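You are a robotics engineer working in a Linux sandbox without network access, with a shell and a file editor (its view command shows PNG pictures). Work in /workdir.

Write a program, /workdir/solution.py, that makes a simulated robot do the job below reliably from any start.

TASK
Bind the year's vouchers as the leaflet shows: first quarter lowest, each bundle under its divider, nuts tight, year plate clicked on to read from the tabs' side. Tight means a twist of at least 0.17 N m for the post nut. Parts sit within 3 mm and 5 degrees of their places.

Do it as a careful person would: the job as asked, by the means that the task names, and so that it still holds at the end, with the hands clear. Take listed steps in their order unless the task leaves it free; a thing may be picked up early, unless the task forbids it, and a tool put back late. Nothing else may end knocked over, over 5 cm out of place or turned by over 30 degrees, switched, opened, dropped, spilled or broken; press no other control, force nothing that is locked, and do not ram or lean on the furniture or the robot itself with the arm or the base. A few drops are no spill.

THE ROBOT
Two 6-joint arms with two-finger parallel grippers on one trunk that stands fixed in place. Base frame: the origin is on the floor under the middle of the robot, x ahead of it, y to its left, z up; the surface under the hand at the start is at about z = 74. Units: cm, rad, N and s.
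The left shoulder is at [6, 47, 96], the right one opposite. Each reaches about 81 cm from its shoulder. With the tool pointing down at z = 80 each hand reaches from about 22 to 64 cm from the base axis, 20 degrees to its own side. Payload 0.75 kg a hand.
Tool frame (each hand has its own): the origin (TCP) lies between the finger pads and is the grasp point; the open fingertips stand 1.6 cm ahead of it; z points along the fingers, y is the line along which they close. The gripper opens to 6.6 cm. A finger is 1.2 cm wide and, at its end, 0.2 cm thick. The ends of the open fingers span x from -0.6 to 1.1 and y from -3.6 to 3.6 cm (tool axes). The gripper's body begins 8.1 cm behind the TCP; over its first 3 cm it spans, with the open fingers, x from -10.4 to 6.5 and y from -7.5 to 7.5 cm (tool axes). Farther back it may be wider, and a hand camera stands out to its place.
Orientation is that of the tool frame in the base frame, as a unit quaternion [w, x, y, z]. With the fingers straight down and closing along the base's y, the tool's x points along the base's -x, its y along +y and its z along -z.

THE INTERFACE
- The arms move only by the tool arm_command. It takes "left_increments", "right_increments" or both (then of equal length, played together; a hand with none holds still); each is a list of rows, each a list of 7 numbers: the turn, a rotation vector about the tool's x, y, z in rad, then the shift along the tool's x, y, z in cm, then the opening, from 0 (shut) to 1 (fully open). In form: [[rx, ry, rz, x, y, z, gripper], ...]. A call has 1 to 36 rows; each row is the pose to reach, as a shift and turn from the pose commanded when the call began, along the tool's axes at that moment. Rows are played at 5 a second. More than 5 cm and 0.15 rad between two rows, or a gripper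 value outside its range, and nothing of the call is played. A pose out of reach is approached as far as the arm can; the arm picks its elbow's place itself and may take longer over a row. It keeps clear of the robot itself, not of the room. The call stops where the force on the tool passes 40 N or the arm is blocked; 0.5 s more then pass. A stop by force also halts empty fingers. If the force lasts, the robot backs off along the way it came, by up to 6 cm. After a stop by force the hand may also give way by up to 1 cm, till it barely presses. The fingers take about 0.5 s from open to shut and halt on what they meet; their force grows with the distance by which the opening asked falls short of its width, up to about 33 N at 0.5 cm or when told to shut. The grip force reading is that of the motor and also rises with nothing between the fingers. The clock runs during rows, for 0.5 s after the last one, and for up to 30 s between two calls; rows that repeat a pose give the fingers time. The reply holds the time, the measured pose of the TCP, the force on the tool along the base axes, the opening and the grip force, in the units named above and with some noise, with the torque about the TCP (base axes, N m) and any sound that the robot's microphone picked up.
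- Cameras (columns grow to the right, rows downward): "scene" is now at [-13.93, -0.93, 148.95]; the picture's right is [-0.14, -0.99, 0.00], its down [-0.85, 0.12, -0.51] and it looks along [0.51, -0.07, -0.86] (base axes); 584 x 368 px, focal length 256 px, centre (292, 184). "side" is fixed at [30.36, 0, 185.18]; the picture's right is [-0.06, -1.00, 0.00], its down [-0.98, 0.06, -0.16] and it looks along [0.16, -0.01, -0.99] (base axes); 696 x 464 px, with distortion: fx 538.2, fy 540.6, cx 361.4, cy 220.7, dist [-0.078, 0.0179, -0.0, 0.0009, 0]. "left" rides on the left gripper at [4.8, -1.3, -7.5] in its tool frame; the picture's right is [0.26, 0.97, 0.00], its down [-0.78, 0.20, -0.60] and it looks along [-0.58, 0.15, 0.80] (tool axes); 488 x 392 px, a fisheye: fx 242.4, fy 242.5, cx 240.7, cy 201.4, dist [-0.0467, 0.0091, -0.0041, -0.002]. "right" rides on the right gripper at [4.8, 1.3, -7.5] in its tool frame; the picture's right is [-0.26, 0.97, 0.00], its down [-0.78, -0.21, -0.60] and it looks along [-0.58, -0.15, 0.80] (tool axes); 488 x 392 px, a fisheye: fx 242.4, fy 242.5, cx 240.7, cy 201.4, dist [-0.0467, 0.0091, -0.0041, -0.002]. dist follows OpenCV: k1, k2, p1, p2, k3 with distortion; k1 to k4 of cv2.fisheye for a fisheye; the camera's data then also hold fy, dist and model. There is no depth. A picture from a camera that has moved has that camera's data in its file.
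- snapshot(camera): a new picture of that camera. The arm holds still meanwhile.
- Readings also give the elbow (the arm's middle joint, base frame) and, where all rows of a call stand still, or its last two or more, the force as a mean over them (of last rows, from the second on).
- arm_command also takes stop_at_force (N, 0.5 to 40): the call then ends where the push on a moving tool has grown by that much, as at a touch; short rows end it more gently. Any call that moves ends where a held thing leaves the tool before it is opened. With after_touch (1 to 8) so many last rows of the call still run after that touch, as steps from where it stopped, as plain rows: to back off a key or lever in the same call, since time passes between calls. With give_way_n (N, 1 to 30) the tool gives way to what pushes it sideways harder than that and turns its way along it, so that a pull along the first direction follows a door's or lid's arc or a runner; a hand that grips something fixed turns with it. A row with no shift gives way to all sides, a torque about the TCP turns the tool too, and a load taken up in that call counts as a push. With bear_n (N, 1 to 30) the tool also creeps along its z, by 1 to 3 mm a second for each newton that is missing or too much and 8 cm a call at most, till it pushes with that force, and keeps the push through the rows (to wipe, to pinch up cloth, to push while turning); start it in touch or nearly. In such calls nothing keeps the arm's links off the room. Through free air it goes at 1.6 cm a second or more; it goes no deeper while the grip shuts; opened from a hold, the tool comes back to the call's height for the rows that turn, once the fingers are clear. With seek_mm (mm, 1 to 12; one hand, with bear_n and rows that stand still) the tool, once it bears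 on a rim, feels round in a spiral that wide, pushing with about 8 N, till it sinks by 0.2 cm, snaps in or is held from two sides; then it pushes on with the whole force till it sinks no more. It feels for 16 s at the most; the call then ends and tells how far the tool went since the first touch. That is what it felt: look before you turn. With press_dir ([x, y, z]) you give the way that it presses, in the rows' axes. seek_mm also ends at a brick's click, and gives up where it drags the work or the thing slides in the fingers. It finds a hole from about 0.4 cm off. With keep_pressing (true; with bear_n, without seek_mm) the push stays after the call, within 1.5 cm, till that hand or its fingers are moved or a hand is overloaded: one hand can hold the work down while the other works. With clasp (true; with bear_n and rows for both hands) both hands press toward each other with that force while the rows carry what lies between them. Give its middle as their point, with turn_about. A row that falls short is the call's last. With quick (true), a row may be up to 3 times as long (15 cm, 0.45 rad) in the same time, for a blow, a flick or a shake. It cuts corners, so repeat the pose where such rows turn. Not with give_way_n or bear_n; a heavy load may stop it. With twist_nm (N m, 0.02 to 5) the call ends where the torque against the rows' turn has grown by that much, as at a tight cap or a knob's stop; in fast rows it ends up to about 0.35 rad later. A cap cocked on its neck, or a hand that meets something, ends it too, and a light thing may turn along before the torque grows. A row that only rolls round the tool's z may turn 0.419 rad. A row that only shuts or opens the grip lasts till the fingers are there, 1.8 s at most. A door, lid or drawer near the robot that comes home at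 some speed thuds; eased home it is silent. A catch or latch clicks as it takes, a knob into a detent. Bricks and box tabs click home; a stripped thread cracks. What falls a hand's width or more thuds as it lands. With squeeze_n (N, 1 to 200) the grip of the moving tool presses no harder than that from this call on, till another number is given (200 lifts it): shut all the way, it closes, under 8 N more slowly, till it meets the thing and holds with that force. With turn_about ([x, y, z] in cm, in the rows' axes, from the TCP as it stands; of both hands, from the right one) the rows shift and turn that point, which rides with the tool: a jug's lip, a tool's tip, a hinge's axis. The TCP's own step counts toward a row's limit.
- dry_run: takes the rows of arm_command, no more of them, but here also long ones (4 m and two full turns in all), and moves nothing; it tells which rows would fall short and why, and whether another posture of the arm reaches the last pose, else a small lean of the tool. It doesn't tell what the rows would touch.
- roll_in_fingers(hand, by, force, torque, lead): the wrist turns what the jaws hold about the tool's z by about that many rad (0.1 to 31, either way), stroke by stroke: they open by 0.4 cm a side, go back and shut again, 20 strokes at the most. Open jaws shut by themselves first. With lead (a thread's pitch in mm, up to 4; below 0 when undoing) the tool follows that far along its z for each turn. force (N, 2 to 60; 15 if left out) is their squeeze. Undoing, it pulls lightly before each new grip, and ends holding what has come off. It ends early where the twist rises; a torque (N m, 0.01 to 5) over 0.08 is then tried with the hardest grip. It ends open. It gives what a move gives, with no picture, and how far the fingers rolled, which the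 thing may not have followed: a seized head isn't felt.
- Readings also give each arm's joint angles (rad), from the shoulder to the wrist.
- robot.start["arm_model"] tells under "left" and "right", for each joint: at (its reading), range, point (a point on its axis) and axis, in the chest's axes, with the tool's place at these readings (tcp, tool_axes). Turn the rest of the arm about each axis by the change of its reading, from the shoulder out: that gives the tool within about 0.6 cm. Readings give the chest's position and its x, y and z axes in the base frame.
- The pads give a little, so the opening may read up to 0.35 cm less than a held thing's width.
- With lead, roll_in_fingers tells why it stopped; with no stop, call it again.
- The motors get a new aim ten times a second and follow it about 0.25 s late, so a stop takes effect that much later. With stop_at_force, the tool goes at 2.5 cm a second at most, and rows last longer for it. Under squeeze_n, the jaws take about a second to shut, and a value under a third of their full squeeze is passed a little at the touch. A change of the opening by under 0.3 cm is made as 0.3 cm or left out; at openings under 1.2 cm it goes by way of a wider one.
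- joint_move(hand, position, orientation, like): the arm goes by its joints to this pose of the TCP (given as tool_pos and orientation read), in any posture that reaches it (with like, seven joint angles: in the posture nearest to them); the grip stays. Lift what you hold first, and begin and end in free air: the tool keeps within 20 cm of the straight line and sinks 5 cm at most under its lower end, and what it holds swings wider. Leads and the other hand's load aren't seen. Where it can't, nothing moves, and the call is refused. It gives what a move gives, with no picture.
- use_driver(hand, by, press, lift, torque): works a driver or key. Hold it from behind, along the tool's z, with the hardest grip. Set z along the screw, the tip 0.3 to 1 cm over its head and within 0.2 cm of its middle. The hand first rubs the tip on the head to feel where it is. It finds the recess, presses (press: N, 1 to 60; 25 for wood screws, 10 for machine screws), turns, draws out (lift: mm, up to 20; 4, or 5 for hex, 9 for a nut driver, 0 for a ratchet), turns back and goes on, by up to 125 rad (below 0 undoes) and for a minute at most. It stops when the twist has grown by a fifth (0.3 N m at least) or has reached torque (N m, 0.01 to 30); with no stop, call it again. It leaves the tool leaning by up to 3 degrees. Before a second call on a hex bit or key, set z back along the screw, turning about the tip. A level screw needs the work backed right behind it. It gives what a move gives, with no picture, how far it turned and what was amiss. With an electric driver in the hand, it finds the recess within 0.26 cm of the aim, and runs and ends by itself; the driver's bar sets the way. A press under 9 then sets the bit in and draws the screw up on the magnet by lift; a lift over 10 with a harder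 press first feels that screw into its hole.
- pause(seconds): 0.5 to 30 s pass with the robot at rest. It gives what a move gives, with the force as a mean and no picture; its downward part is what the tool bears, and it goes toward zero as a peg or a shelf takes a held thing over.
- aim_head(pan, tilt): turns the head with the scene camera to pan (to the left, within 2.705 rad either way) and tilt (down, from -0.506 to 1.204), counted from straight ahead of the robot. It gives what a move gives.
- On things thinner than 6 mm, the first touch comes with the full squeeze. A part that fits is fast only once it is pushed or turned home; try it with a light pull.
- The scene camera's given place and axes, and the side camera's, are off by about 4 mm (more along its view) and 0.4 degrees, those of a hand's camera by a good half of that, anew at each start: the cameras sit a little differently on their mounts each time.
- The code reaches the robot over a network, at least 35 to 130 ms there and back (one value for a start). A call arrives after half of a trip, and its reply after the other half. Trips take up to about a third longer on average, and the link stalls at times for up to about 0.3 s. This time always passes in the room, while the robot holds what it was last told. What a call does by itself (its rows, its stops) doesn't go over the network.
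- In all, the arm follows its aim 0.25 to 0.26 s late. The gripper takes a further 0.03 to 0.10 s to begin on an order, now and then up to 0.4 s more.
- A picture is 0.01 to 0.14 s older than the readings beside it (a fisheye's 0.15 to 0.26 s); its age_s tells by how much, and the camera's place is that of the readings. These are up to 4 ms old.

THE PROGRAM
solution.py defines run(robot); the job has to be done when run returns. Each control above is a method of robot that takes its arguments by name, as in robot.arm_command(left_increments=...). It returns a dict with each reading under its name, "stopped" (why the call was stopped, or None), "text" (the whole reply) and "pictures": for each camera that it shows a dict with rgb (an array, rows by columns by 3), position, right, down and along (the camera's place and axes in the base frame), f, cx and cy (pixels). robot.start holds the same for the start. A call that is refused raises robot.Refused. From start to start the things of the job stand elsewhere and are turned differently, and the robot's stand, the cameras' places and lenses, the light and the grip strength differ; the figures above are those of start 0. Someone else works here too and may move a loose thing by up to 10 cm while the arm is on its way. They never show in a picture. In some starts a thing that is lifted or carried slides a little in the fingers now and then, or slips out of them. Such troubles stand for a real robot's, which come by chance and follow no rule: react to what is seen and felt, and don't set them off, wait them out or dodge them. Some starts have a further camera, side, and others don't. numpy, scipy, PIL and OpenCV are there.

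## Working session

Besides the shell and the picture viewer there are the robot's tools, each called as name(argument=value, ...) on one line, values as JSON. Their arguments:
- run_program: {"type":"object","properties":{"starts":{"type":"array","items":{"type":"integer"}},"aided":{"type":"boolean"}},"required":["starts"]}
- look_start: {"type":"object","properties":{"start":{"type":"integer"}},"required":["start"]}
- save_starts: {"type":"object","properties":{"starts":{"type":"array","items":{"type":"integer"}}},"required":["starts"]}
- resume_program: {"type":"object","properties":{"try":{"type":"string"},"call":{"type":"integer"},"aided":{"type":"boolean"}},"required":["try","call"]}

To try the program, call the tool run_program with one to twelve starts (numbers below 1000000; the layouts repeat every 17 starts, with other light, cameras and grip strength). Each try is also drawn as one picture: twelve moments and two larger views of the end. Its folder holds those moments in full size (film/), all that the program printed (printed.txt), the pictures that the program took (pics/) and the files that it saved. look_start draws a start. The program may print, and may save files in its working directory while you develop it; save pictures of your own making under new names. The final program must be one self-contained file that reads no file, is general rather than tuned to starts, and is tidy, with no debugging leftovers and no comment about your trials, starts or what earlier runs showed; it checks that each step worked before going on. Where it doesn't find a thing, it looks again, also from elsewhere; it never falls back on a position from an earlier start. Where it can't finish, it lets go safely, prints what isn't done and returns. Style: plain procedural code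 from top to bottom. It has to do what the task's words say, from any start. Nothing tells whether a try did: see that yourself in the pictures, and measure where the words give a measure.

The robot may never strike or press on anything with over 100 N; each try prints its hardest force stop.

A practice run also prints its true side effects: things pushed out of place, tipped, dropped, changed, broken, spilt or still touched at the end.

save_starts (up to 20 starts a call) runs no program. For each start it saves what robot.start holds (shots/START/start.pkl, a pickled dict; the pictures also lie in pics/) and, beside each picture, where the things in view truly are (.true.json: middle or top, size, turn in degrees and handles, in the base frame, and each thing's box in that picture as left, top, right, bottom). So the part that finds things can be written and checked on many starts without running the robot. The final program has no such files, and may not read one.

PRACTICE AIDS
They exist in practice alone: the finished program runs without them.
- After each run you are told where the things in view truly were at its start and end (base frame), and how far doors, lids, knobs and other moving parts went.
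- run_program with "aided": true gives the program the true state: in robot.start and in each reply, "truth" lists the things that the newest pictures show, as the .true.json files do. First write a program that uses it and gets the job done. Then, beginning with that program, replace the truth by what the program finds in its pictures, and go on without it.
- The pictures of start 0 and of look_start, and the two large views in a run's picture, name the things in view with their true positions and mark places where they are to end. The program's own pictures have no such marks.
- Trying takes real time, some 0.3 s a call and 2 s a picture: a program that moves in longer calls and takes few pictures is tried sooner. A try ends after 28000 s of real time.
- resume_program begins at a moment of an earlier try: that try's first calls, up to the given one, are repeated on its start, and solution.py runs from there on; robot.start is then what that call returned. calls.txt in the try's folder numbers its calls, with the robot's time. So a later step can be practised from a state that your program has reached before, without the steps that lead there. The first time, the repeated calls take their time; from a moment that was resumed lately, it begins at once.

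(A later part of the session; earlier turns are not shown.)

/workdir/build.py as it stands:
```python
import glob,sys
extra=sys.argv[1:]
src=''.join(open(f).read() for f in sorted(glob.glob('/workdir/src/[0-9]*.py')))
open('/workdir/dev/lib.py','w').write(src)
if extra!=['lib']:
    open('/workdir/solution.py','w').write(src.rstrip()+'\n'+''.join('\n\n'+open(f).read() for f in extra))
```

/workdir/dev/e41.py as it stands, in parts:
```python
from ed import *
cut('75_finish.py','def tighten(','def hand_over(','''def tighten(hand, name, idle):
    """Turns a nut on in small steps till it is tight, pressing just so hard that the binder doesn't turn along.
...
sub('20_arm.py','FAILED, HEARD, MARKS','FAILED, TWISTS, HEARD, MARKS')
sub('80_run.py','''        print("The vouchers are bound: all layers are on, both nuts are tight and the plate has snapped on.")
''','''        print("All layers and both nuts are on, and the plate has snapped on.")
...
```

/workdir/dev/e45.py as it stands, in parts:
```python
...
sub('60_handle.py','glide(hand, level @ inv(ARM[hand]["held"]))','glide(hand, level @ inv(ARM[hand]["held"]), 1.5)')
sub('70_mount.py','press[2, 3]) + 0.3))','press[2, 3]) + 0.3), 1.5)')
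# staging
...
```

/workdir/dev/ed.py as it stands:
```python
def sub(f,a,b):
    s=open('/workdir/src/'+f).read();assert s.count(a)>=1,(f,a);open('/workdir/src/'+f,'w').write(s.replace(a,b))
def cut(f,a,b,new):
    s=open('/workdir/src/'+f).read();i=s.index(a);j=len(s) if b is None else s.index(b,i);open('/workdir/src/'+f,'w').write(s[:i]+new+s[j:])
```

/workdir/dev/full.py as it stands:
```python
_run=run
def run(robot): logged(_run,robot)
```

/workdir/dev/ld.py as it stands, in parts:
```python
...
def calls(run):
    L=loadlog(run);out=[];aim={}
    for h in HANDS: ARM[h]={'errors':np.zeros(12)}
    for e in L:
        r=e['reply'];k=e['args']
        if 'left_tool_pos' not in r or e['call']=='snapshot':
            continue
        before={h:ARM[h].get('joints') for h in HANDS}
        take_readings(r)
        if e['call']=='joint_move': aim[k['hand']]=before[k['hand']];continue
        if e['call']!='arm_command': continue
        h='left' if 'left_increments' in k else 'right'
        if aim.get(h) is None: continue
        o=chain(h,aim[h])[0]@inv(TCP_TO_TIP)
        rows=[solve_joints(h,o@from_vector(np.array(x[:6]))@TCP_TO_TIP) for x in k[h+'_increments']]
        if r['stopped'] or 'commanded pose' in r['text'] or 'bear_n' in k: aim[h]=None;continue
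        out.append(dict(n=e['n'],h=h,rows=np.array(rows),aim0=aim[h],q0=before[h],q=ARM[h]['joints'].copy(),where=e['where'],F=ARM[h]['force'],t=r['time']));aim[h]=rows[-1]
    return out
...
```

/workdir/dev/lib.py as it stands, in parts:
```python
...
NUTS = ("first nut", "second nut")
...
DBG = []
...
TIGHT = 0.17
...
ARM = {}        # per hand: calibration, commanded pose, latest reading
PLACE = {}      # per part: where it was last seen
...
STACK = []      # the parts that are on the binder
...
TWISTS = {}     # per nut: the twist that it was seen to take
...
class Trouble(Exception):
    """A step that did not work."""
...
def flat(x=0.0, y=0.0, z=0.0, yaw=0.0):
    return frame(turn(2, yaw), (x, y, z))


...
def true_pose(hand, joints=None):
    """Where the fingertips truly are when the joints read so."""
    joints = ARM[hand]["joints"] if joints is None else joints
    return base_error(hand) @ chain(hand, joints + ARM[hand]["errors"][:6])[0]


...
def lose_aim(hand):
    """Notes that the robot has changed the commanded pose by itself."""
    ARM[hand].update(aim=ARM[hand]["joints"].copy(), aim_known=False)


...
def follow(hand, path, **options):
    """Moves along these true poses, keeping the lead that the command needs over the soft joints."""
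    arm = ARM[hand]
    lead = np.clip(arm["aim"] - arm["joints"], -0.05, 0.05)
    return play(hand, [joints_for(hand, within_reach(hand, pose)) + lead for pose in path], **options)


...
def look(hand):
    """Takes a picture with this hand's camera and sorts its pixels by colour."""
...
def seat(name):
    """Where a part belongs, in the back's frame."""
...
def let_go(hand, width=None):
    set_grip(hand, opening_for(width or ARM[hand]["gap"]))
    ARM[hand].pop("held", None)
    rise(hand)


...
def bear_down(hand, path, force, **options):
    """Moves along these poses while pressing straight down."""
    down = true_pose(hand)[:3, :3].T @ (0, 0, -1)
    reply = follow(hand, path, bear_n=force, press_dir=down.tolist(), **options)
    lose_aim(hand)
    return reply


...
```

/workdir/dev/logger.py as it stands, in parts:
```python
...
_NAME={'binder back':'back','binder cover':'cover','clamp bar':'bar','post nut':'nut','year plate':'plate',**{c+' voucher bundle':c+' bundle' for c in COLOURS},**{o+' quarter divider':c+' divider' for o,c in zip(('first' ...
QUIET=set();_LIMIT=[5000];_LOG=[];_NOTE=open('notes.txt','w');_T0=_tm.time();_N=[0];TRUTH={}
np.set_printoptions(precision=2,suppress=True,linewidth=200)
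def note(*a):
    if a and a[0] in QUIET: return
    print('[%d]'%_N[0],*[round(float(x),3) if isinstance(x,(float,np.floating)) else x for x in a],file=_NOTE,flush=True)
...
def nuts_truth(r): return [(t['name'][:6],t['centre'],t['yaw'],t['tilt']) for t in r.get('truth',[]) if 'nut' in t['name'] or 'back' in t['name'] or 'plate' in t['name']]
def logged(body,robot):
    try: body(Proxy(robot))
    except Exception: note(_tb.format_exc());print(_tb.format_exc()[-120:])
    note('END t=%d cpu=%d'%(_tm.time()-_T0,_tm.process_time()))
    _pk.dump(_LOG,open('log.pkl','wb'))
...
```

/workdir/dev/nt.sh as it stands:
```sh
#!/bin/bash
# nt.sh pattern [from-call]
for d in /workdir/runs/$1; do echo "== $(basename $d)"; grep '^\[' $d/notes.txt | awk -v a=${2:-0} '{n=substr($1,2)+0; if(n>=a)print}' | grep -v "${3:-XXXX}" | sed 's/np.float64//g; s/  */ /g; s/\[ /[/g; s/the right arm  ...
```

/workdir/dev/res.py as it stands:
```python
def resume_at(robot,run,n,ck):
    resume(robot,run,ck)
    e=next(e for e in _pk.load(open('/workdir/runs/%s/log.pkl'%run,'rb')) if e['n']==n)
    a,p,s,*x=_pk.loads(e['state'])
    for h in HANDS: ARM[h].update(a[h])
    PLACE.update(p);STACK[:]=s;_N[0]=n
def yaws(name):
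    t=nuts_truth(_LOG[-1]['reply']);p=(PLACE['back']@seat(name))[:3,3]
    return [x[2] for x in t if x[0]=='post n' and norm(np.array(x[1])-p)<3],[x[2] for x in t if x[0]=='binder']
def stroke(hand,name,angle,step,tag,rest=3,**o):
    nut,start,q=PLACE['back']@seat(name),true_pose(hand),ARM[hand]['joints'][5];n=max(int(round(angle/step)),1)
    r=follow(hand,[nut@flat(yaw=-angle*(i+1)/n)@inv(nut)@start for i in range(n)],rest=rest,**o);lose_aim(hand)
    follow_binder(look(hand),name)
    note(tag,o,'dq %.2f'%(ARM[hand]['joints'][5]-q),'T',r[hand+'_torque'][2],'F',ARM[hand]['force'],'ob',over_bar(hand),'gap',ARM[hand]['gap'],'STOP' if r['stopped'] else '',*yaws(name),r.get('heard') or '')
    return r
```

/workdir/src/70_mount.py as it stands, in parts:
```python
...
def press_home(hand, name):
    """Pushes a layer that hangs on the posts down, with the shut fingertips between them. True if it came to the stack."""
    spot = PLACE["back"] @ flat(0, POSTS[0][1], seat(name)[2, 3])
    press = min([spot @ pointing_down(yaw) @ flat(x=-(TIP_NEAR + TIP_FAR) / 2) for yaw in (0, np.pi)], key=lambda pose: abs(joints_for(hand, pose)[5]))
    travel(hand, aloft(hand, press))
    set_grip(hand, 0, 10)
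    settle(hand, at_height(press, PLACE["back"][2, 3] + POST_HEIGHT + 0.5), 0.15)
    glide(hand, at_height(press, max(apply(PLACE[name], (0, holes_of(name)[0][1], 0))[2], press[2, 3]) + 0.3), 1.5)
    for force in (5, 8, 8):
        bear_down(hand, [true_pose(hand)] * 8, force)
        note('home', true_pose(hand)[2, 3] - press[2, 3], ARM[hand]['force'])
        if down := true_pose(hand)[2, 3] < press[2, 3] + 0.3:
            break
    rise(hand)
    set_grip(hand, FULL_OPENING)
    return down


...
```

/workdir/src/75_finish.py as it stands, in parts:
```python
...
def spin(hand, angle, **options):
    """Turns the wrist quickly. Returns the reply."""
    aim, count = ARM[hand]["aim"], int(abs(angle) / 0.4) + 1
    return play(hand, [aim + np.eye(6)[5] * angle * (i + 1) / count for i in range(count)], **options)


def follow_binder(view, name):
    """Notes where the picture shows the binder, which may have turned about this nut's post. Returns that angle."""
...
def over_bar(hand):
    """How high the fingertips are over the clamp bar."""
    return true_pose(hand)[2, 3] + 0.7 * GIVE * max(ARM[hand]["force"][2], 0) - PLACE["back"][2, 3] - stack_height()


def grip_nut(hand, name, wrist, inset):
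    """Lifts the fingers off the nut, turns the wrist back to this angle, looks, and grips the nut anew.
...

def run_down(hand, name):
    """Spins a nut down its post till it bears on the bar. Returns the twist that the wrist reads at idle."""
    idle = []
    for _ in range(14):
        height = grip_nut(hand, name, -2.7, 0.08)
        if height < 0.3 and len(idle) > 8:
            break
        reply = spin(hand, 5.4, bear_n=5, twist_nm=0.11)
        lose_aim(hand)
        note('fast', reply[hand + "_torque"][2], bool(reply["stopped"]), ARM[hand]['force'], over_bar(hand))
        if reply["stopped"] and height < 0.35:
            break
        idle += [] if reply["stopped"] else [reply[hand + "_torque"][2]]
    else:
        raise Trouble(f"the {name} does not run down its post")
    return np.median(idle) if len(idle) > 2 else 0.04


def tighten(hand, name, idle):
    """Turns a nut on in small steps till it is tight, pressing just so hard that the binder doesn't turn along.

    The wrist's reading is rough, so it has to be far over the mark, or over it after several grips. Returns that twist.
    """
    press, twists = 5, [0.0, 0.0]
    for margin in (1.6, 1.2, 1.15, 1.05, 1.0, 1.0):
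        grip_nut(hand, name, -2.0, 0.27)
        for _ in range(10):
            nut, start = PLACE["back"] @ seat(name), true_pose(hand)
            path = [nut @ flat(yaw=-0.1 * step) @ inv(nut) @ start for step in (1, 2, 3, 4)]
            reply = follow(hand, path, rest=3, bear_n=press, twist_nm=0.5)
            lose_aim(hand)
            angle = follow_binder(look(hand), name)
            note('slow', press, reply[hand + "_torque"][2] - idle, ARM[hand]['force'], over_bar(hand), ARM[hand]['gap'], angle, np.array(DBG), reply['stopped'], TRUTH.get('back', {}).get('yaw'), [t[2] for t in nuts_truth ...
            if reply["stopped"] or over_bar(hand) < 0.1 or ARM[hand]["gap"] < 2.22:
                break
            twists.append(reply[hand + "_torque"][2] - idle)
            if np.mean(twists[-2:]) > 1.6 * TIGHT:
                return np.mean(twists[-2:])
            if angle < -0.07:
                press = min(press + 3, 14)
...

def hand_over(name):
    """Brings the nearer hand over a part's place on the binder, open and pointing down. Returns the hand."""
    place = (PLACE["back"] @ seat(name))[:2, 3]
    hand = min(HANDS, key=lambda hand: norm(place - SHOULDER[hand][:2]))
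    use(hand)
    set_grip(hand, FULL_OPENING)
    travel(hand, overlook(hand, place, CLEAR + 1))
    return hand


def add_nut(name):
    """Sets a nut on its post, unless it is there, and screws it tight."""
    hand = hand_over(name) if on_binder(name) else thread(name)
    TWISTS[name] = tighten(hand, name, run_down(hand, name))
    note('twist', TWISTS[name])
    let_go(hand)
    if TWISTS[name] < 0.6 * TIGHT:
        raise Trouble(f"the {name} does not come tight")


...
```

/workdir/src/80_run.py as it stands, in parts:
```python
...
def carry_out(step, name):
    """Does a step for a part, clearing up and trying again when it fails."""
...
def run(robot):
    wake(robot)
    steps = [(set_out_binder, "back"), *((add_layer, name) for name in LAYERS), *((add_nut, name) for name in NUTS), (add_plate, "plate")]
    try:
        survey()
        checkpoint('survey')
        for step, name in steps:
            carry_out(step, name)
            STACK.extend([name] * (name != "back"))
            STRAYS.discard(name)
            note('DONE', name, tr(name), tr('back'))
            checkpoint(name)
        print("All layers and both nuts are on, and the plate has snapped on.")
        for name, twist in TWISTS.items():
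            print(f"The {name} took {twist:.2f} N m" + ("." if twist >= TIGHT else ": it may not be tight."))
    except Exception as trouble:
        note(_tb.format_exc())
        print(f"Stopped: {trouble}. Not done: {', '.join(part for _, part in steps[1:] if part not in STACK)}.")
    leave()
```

```bash
cd /workdir/dev; ./nt.sh '035*' 0 'grip ' | sed "s/'bear_n'/b/; s/'twist_nm'/tw/" | cut -c1-150; grep " R " ../runs/035*/notes.txt | cut -c1-400
```

```text
== 035_start20
[606] A {b: 5, tw: 0.08} dq 0.15 T -0.11 F [-0.4 0. -0.4] ob 0.275 gap 2.36 STOP [96.0] [91.0] 
[608] A {b: 5, tw: 0.1} dq 0.05 T -0.12 F [-1.5 -1.7 -0.9] ob 0.275 gap 2.36 STOP [94.0] [91.0] 
[610] A {b: 5, tw: 0.12} dq 0.31 T -0.09 F [-1. -0.7 -0.6] ob 0.265 gap 2.34 STOP [78.0] [91.0] 
[612] A {b: 5, tw: 0.14} dq 0.30 T -0.11 F [-1.6 -0.3 0.1] ob 0.257 gap 2.34 STOP [62.0] [91.0] 
[614] A {b: 5, tw: 0.16} dq 0.24 T -0.11 F [-1.1 -1.5 0.6] ob 0.248 gap 2.36 STOP [48.0] [91.0] 
[616] A {b: 5, tw: 0.18} dq 0.21 T -0.07 F [-0.5 -1.4 0.3] ob 0.233 gap 2.36 STOP [37.0] [91.0] 
[626] B {b: 5, tw: 1} dq 0.08 T 0.14 F [-0.6 -2. 3.5] ob 0.446 gap 2.36 [37.0] [91.0] 
[628] B {b: 5, tw: 1} dq 0.10 T 0.19 F [-0.7 -1. 5.9] ob 0.507 gap 2.36 [36.0] [91.0] 
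[630] B {b: 5, tw: 1} dq 0.09 T 0.29 F [-0.4 -1.2 4.4] ob 0.466 gap 2.36 [33.0] [91.0] 
[632] B {b: 5, tw: 1} dq 0.10 T 0.29 F [0. -1.3 4.4] ob 0.466 gap 2.36 [28.0] [91.0] 
[634] B {b: 5, tw: 1} dq 0.10 T 0.25 F [-0.5 -1.9 6.5] ob 0.51 gap 2.36 [22.0] [91.0] 
[636] B {b: 5, tw: 1} dq 0.10 T 0.3 F [-1.7 -1.2 4.6] ob 0.47 gap 2.36 [16.0] [91.0] 
[638] B {b: 5, tw: 1} dq 0.10 T 0.27 F [-1.4 -2.9 6.6] ob 0.472 gap 2.36 [11.0] [91.0] 
[640] B {b: 5, tw: 1} dq 0.10 T 0.31 F [-1.1 -3.5 6.7] ob 0.475 gap 2.36 [6.0] [91.0] 
[642] B {b: 5, tw: 1} dq 0.10 T 0.3 F [-1.9 -3.7 6.5] ob 0.461 gap 2.36 [0.0] [91.0] 
[644] B {b: 5, tw: 1} dq 0.10 T 0.29 F [-2.2 -5.4 8. ] ob 0.493 gap 2.36 [-5.0] [91.0] 
[646] B {b: 5, tw: 1} dq 0.10 T 0.33 F [-2.1 -6.3 6.3] ob 0.457 gap 2.36 [-10.0] [91.0] 
[648] B {b: 5, tw: 1} dq 0.10 T 0.3 F [-2.5 -5.4 6.3] ob 0.447 gap 2.36 [-15.0] [91.0] 
[650] B {b: 5, tw: 1} dq 0.10 T 0.27 F [-4. -6.1 6.3] ob 0.446 gap 2.36 [-21.0] [91.0] 
[652] B {b: 5, tw: 1} dq 0.10 T 0.34 F [-2.9 -5.4 6.3] ob 0.446 gap 2.36 [-26.0] [91.0] 
[664] C {b: 5, tw: 0.15} dq 0.23 T -0.1 F [-1.3 -0.9 -0.5] ob 0.294 gap 2.34 STOP [-27.0] [91.0] 
[674] C {b: 5, tw: 0.2} dq 0.30 T -0.02 F [-1.4 -1.7 -0.8] ob 0.334 gap 2.36 STOP [-29.0] [91.0] 
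[687] C {b: 5, tw: 0.25} dq 0.42 T -0.03 F [0. -1.3 0.5] ob 0.445 gap 2.34 STOP [-34.0] [91.0] 
[698] C {b: 5, tw: 0.3} dq 0.68 T 0.18 F [-1.5 -5.5 6.3] ob 0.278 gap 2.36 [-42.0] [91.0] 
[709] C {b: 5, tw: 0.35} dq 0.67 T 0.17 F [-2.7 -4.1 6. ] ob 0.26 gap 2.36 [-50.0] [91.0] 
[720] R 0.2 ['fingers rolled: 0.122', 'strokes: 2', 'stopped: the twist at the wrist rose to the torque asked for'] [0.12, -0.05, -0.02] [-51.0] [91.0
[732] R 0.3 ['fingers rolled: 0.995', 'strokes: 2'] [-0.03, 0.0, 0.04] [-58.0] [91.0]
[732] END t=1763 cpu=6
[720] R 0.2 ['fingers rolled: 0.122', 'strokes: 2', 'stopped: the twist at the wrist rose to the torque asked for'] [0.12, -0.05, -0.02] [-51.0] [91.0]
[732] R 0.3 ['fingers rolled: 0.995', 'strokes: 2'] [-0.03, 0.0, 0.04] [-58.0] [91.0]
```

```bash
cd /workdir/dev && python3 - <<'E'
from ed import *
cut('75_finish.py','def run_down','def hand_over','''def run_down(hand, name):
    """Spins a nut down its post till it bears on the bar."""
    for strokes in range(14):
        height = grip_nut(hand, name, -2.7, 0.08)
        if height < 0.3 and strokes > 9:
            return
        reply = spin(hand, 5.4, bear_n=5, twist_nm=0.11)
        lose_aim(hand)
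        note('fast', reply[hand + "_torque"][2], bool(reply["stopped"]), ARM[hand]['force'], over_bar(hand))
        if reply["stopped"] and height < 0.35:
            return
    raise Trouble(f"the {name} does not run down its post")


def tighten(hand, name):
    """Turns a nut on in short strokes till the fingers slip, pressing just so hard that the binder doesn't turn along.

    The first stroke of each new grip starts unloaded, and so can measure the twist. Returns the twist that it reached.
    """
    press = 5
    for twist in TIGHT * np.array([3, 1.6, 1.4, 1.3, 1.2, 1.1, 1.05]):
        grip_nut(hand, name, -2.0, 0.27)
        for stroke in range(10):
            nut, start = PLACE["back"] @ seat(name), true_pose(hand)
            path = [nut @ flat(yaw=-0.1 * (step + 1)) @ inv(nut) @ start for step in range(4 if stroke else 6)]
            reply = follow(hand, path, bear_n=press, twist_nm=float(twist))
            lose_aim(hand)
            angle = follow_binder(look(hand), name)
            note('slow', press, reply[hand + "_torque"][2], ARM[hand]['force'], over_bar(hand), ARM[hand]['gap'], angle, np.array(DBG), bool(reply['stopped']), TRUTH.get('back', {}).get('yaw'), [t[2] for t in nuts_truth(_LOG[-1]['reply']) if t[0] == 'post n' and norm(np.array(t[1]) - nut[:3, 3]) < 3])
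            if reply["stopped"] and stroke == 0 and over_bar(hand) > 0:
                return twist
            if angle < -0.07:
                press = min(press + 3, 14)
            if reply["stopped"] or angle < -0.07 or over_bar(hand) < 0.1 or ARM[hand]["gap"] < 2.22:
                break
    return 0.0


''')
sub('75_finish.py','''    TWISTS[name] = tighten(hand, name, run_down(hand, name))
    note('twist', TWISTS[name])
    let_go(hand)
    if TWISTS[name] < 0.6 * TIGHT:''','''    run_down(hand, name)
    TWISTS[name] = tighten(hand, name)
    note('twist', TWISTS[name])
    let_go(hand)
    if TWISTS[name] < TIGHT:''')
sub('80_run.py','''            print(f"The {name} took {twist:.2f} N m" + ("." if twist >= TIGHT else ": it may not be tight."))''','''            print(f"The {name} took a twist of {twist:.2f} N m.")''')
sub('70_mount.py','''    for force in (5, 8, 8):
        bear_down(hand, [true_pose(hand)] * 8, force)
''','''    for force, wiggle in ((5, 0), (8, 0.25), (8, 0.4)):
        bear_down(hand, [flat(*wiggle * np.sin((angle, 2 * angle))) @ true_pose(hand) for angle in np.arange(17) * np.pi / 8], force)
''')
E
cd ..; cat > dev/x42.py <<'E'
def body(robot):
    resume_at(robot,'034_start20',596,'bar');hand,name='right',NUTS[0];QUIET.add('STOPPED')
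    note('twist',tighten(hand,name));let_go(hand);STACK.append(name)
    carry_out(add_nut,NUTS[1])
def run(robot): logged(body,robot)
E
python3 build.py dev/logger.py dev/res.py dev/x42.py
```

```text
(no output)
```

resume_program(try="034_start20", call=596, aided=true)

```text
start 20: the program ran to its end; ended at 1600 s after 229 calls; force stops 0; side effects: none; picture: runs/036_start20/film.png
truly, at the start (base frame, cm): binder back middle [42.2, -11.9, 78.1], turned -94.0 degrees; red voucher bundle middle [36.2, -27.4, 74.5], turned 6.0 degrees; first quarter divider middle [45.7, 14.6, 75.3], turned 179.0 degrees; yellow voucher bundle middle [61.0, -31.3, 74.7], turned 177.0 degrees; second quarter divider middle [66.6, 11.1, 75.3], turned -170.0 degrees; green voucher bundle middle [54.7, -65.8, 74.5], turned -115.0 degrees; third quarter divider middle [45.5, 4.4, 75.3], turned 179.0 degrees; blue voucher bundle middle [42.6, -48.0, 74.6], turned 147.0 degrees; fourth quarter divider middle [46.0, 24.8, 75.3], turned 179.0 degrees; binder cover middle [64.9, 20.4, 75.6], turned -170.0 degrees; clamp bar middle [63.7, 27.5, 75.4], turned -170.0 degrees; post nut middle [59.4, -15.7, 74.6], turned 36.0 degrees; post nut middle [66.9, -14.1, 74.6], turned -14.0 degrees; year plate middle [66.0, -21.9, 74.4], turned -179.0 degrees; long card rest middle [45.7, 14.0, 74.6], turned -91.0 degrees; short card rest middle [65.4, 17.4, 74.6], turned -80.0 degrees
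truly, at the end (base frame, cm): binder back middle [29.7, -1.6, 78.1], turned 87.0 degrees; red voucher bundle middle [29.7, -1.6, 75.0], turned 87.0 degrees; first quarter divider middle [30.2, -1.5, 75.7], turned 87.0 degrees; yellow voucher bundle middle [29.7, -1.6, 76.5], turned 87.0 degrees; second quarter divider middle [30.2, -1.6, 77.3], turned 87.0 degrees; green voucher bundle middle [29.8, -1.5, 77.8], turned 87.0 degrees; third quarter divider middle [30.2, -1.7, 78.4], turned 87.0 degrees; blue voucher bundle middle [29.7, -1.6, 79.2], turned 87.0 degrees; fourth quarter divider middle [30.2, -1.6, 79.9], turned 87.0 degrees; binder cover middle [29.8, -1.5, 80.5], turned 87.0 degrees; clamp bar middle [28.0, -1.5, 80.6], turned 87.0 degrees; post nut middle [27.8, -5.0, 81.6], turned -64.0 degrees; post nut middle [28.1, 2.0, 81.5], turned 128.0 degrees; year plate middle [66.0, -21.9, 74.4], turned -179.0 degrees; long card rest middle [45.7, 14.0, 74.6], turned -91.0 degrees; short card rest middle [65.5, 17.4, 74.6], turned -80.0 degrees
```

```bash
cd /workdir/dev; ./nt.sh '036*' 0 'grip \|hover\|pegs' | sed 's/\[[01]\.[0-9 .]*\] \(True\|False\)/\1/' | cut -c1-120
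```

```text
== 036_start20
[605] slow 5 0.17 [-1.6 -2.3 9.4] 0.413 2.34 0.0 False 91.0 [73.0]
[607] slow 5 0.14 [-2.4 -5.2 6.9] 0.34 2.34 -0.0 False 91.0 [51.0]
[609] slow 5 0.22 [-1.4 -5.1 7. ] 0.342 2.34 -0.005 False 91.0 [29.0]
[611] slow 5 0.19 [-1.1 -4.5 7.7] 0.346 2.36 -0.003 False 91.0 [7.0]
[613] slow 5 0.28 [-3.1 -5.9 6.9] 0.33 2.36 0.002 False 91.0 [-14.0]
[615] slow 5 0.2 [-2.2 -5.5 5.9] 0.288 2.36 -0.0 False 91.0 [-34.0]
[617] slow 5 0.2 [-2. -4.5 7. ] 0.172 2.36 0.003 False 91.0 [-35.0]
[619] slow 5 0.17 [-2.3 -5.8 8.5] 0.153 2.36 -0.003 False 91.0 [-51.0]
[621] slow 5 0.18 [-1. -0.2 4.2] 0.071 2.4 0.001 False 91.0 [-62.0]
[631] slow 5 -0.11 [-0.7 0.7 -2.8] 0.335 2.34 0.028 True 90.0 [-62.0]
[631] twist 0.272
[650] locate second nut [66.91 -13.71 75.3 -0. 0. ] None
[662] take right second nut lean 0.60 off 0.3 True 2.34 [66.96 -13.72 75.32 -0. 0. ]
[675] put_down right second nut [53. -21. 75.3 -35.43 0. ]
[686] take right second nut lean 0.00 off 0.0 True 2.4 [53.11 -21.51 75.29 0. 0. ]
[698] in 0.006 0.011 [-0.8 0.1 1.8] 0.152
[700] in 0.023 0.008 [-0.2 0.2 1.4] 0.608
[711] fast 0.03 False [-0.4 -0.6 9. ] 1.118
[722] fast 0.05 False [-2.8 -3.6 9.5] 0.878
[732] fast 0.04 False [-0.9 0.6 9.7] 0.933
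[742] fast 0.03 False [-1.7 -3.3 9.1] 0.65
[752] fast 0.06 False [-1.5 -2.4 10.5] 0.609
[764] fast 0.02 False [-2.1 -5. 4.4] 0.38
[774] fast 0.03 False [0.1 0.1 7.8] 0.484
[784] fast -0.08 True [0.4 2.8 3.4] 0.361
[795] slow 5 0.11 [-1.6 -5.9 7.9] 0.456 2.34 -0.005 False 90.0 [-104.0]
[797] slow 5 0.14 [-2.9 -5.1 7.6] 0.439 2.32 -0.001 False 90.0 [-126.0]
[799] slow 5 0.17 [-2.2 -7.2 6. ] 0.386 2.32 -0.002 False 90.0 [-148.0]
[801] slow 5 0.2 [-3.5 -8. 5.8] 0.381 2.32 -0.003 False 90.0 [-170.0]
[803] slow 5 0.19 [-1.9 -3.3 9.7] 0.453 2.34 0.002 False 90.0 [168.0]
[805] slow 5 0.3 [-1.1 -2.5 7.9] 0.415 2.34 -0.003 False 89.0 [146.0]
[807] slow 5 0.25 [-2.1 -3.7 7. ] 0.404 2.38 -0.032 False 87.0 [134.0]
[809] slow 5 0.03 [-2.8 -1.7 8.9] 0.393 2.24 0.0 False 87.0 [133.0]
[811] slow 5 0.11 [-4. -2.3 6.4] 0.359 1.88 0.0 False 87.0 [129.0]
[822] slow 5 -0.07 [0.9 2.2 3.4] 0.35 2.36 0.007 True 87.0 [128.0]
[822] twist 0.272
[825] END t=889 cpu=7
```

```bash
cd /workdir && sed -i 's/_LIMIT=\[5000\]/_LIMIT=[9500]/' dev/logger.py && python3 build.py dev/logger.py dev/full.py && python3 -m pyflakes solution.py 2>/dev/null | head
```

```text
(no output)
```

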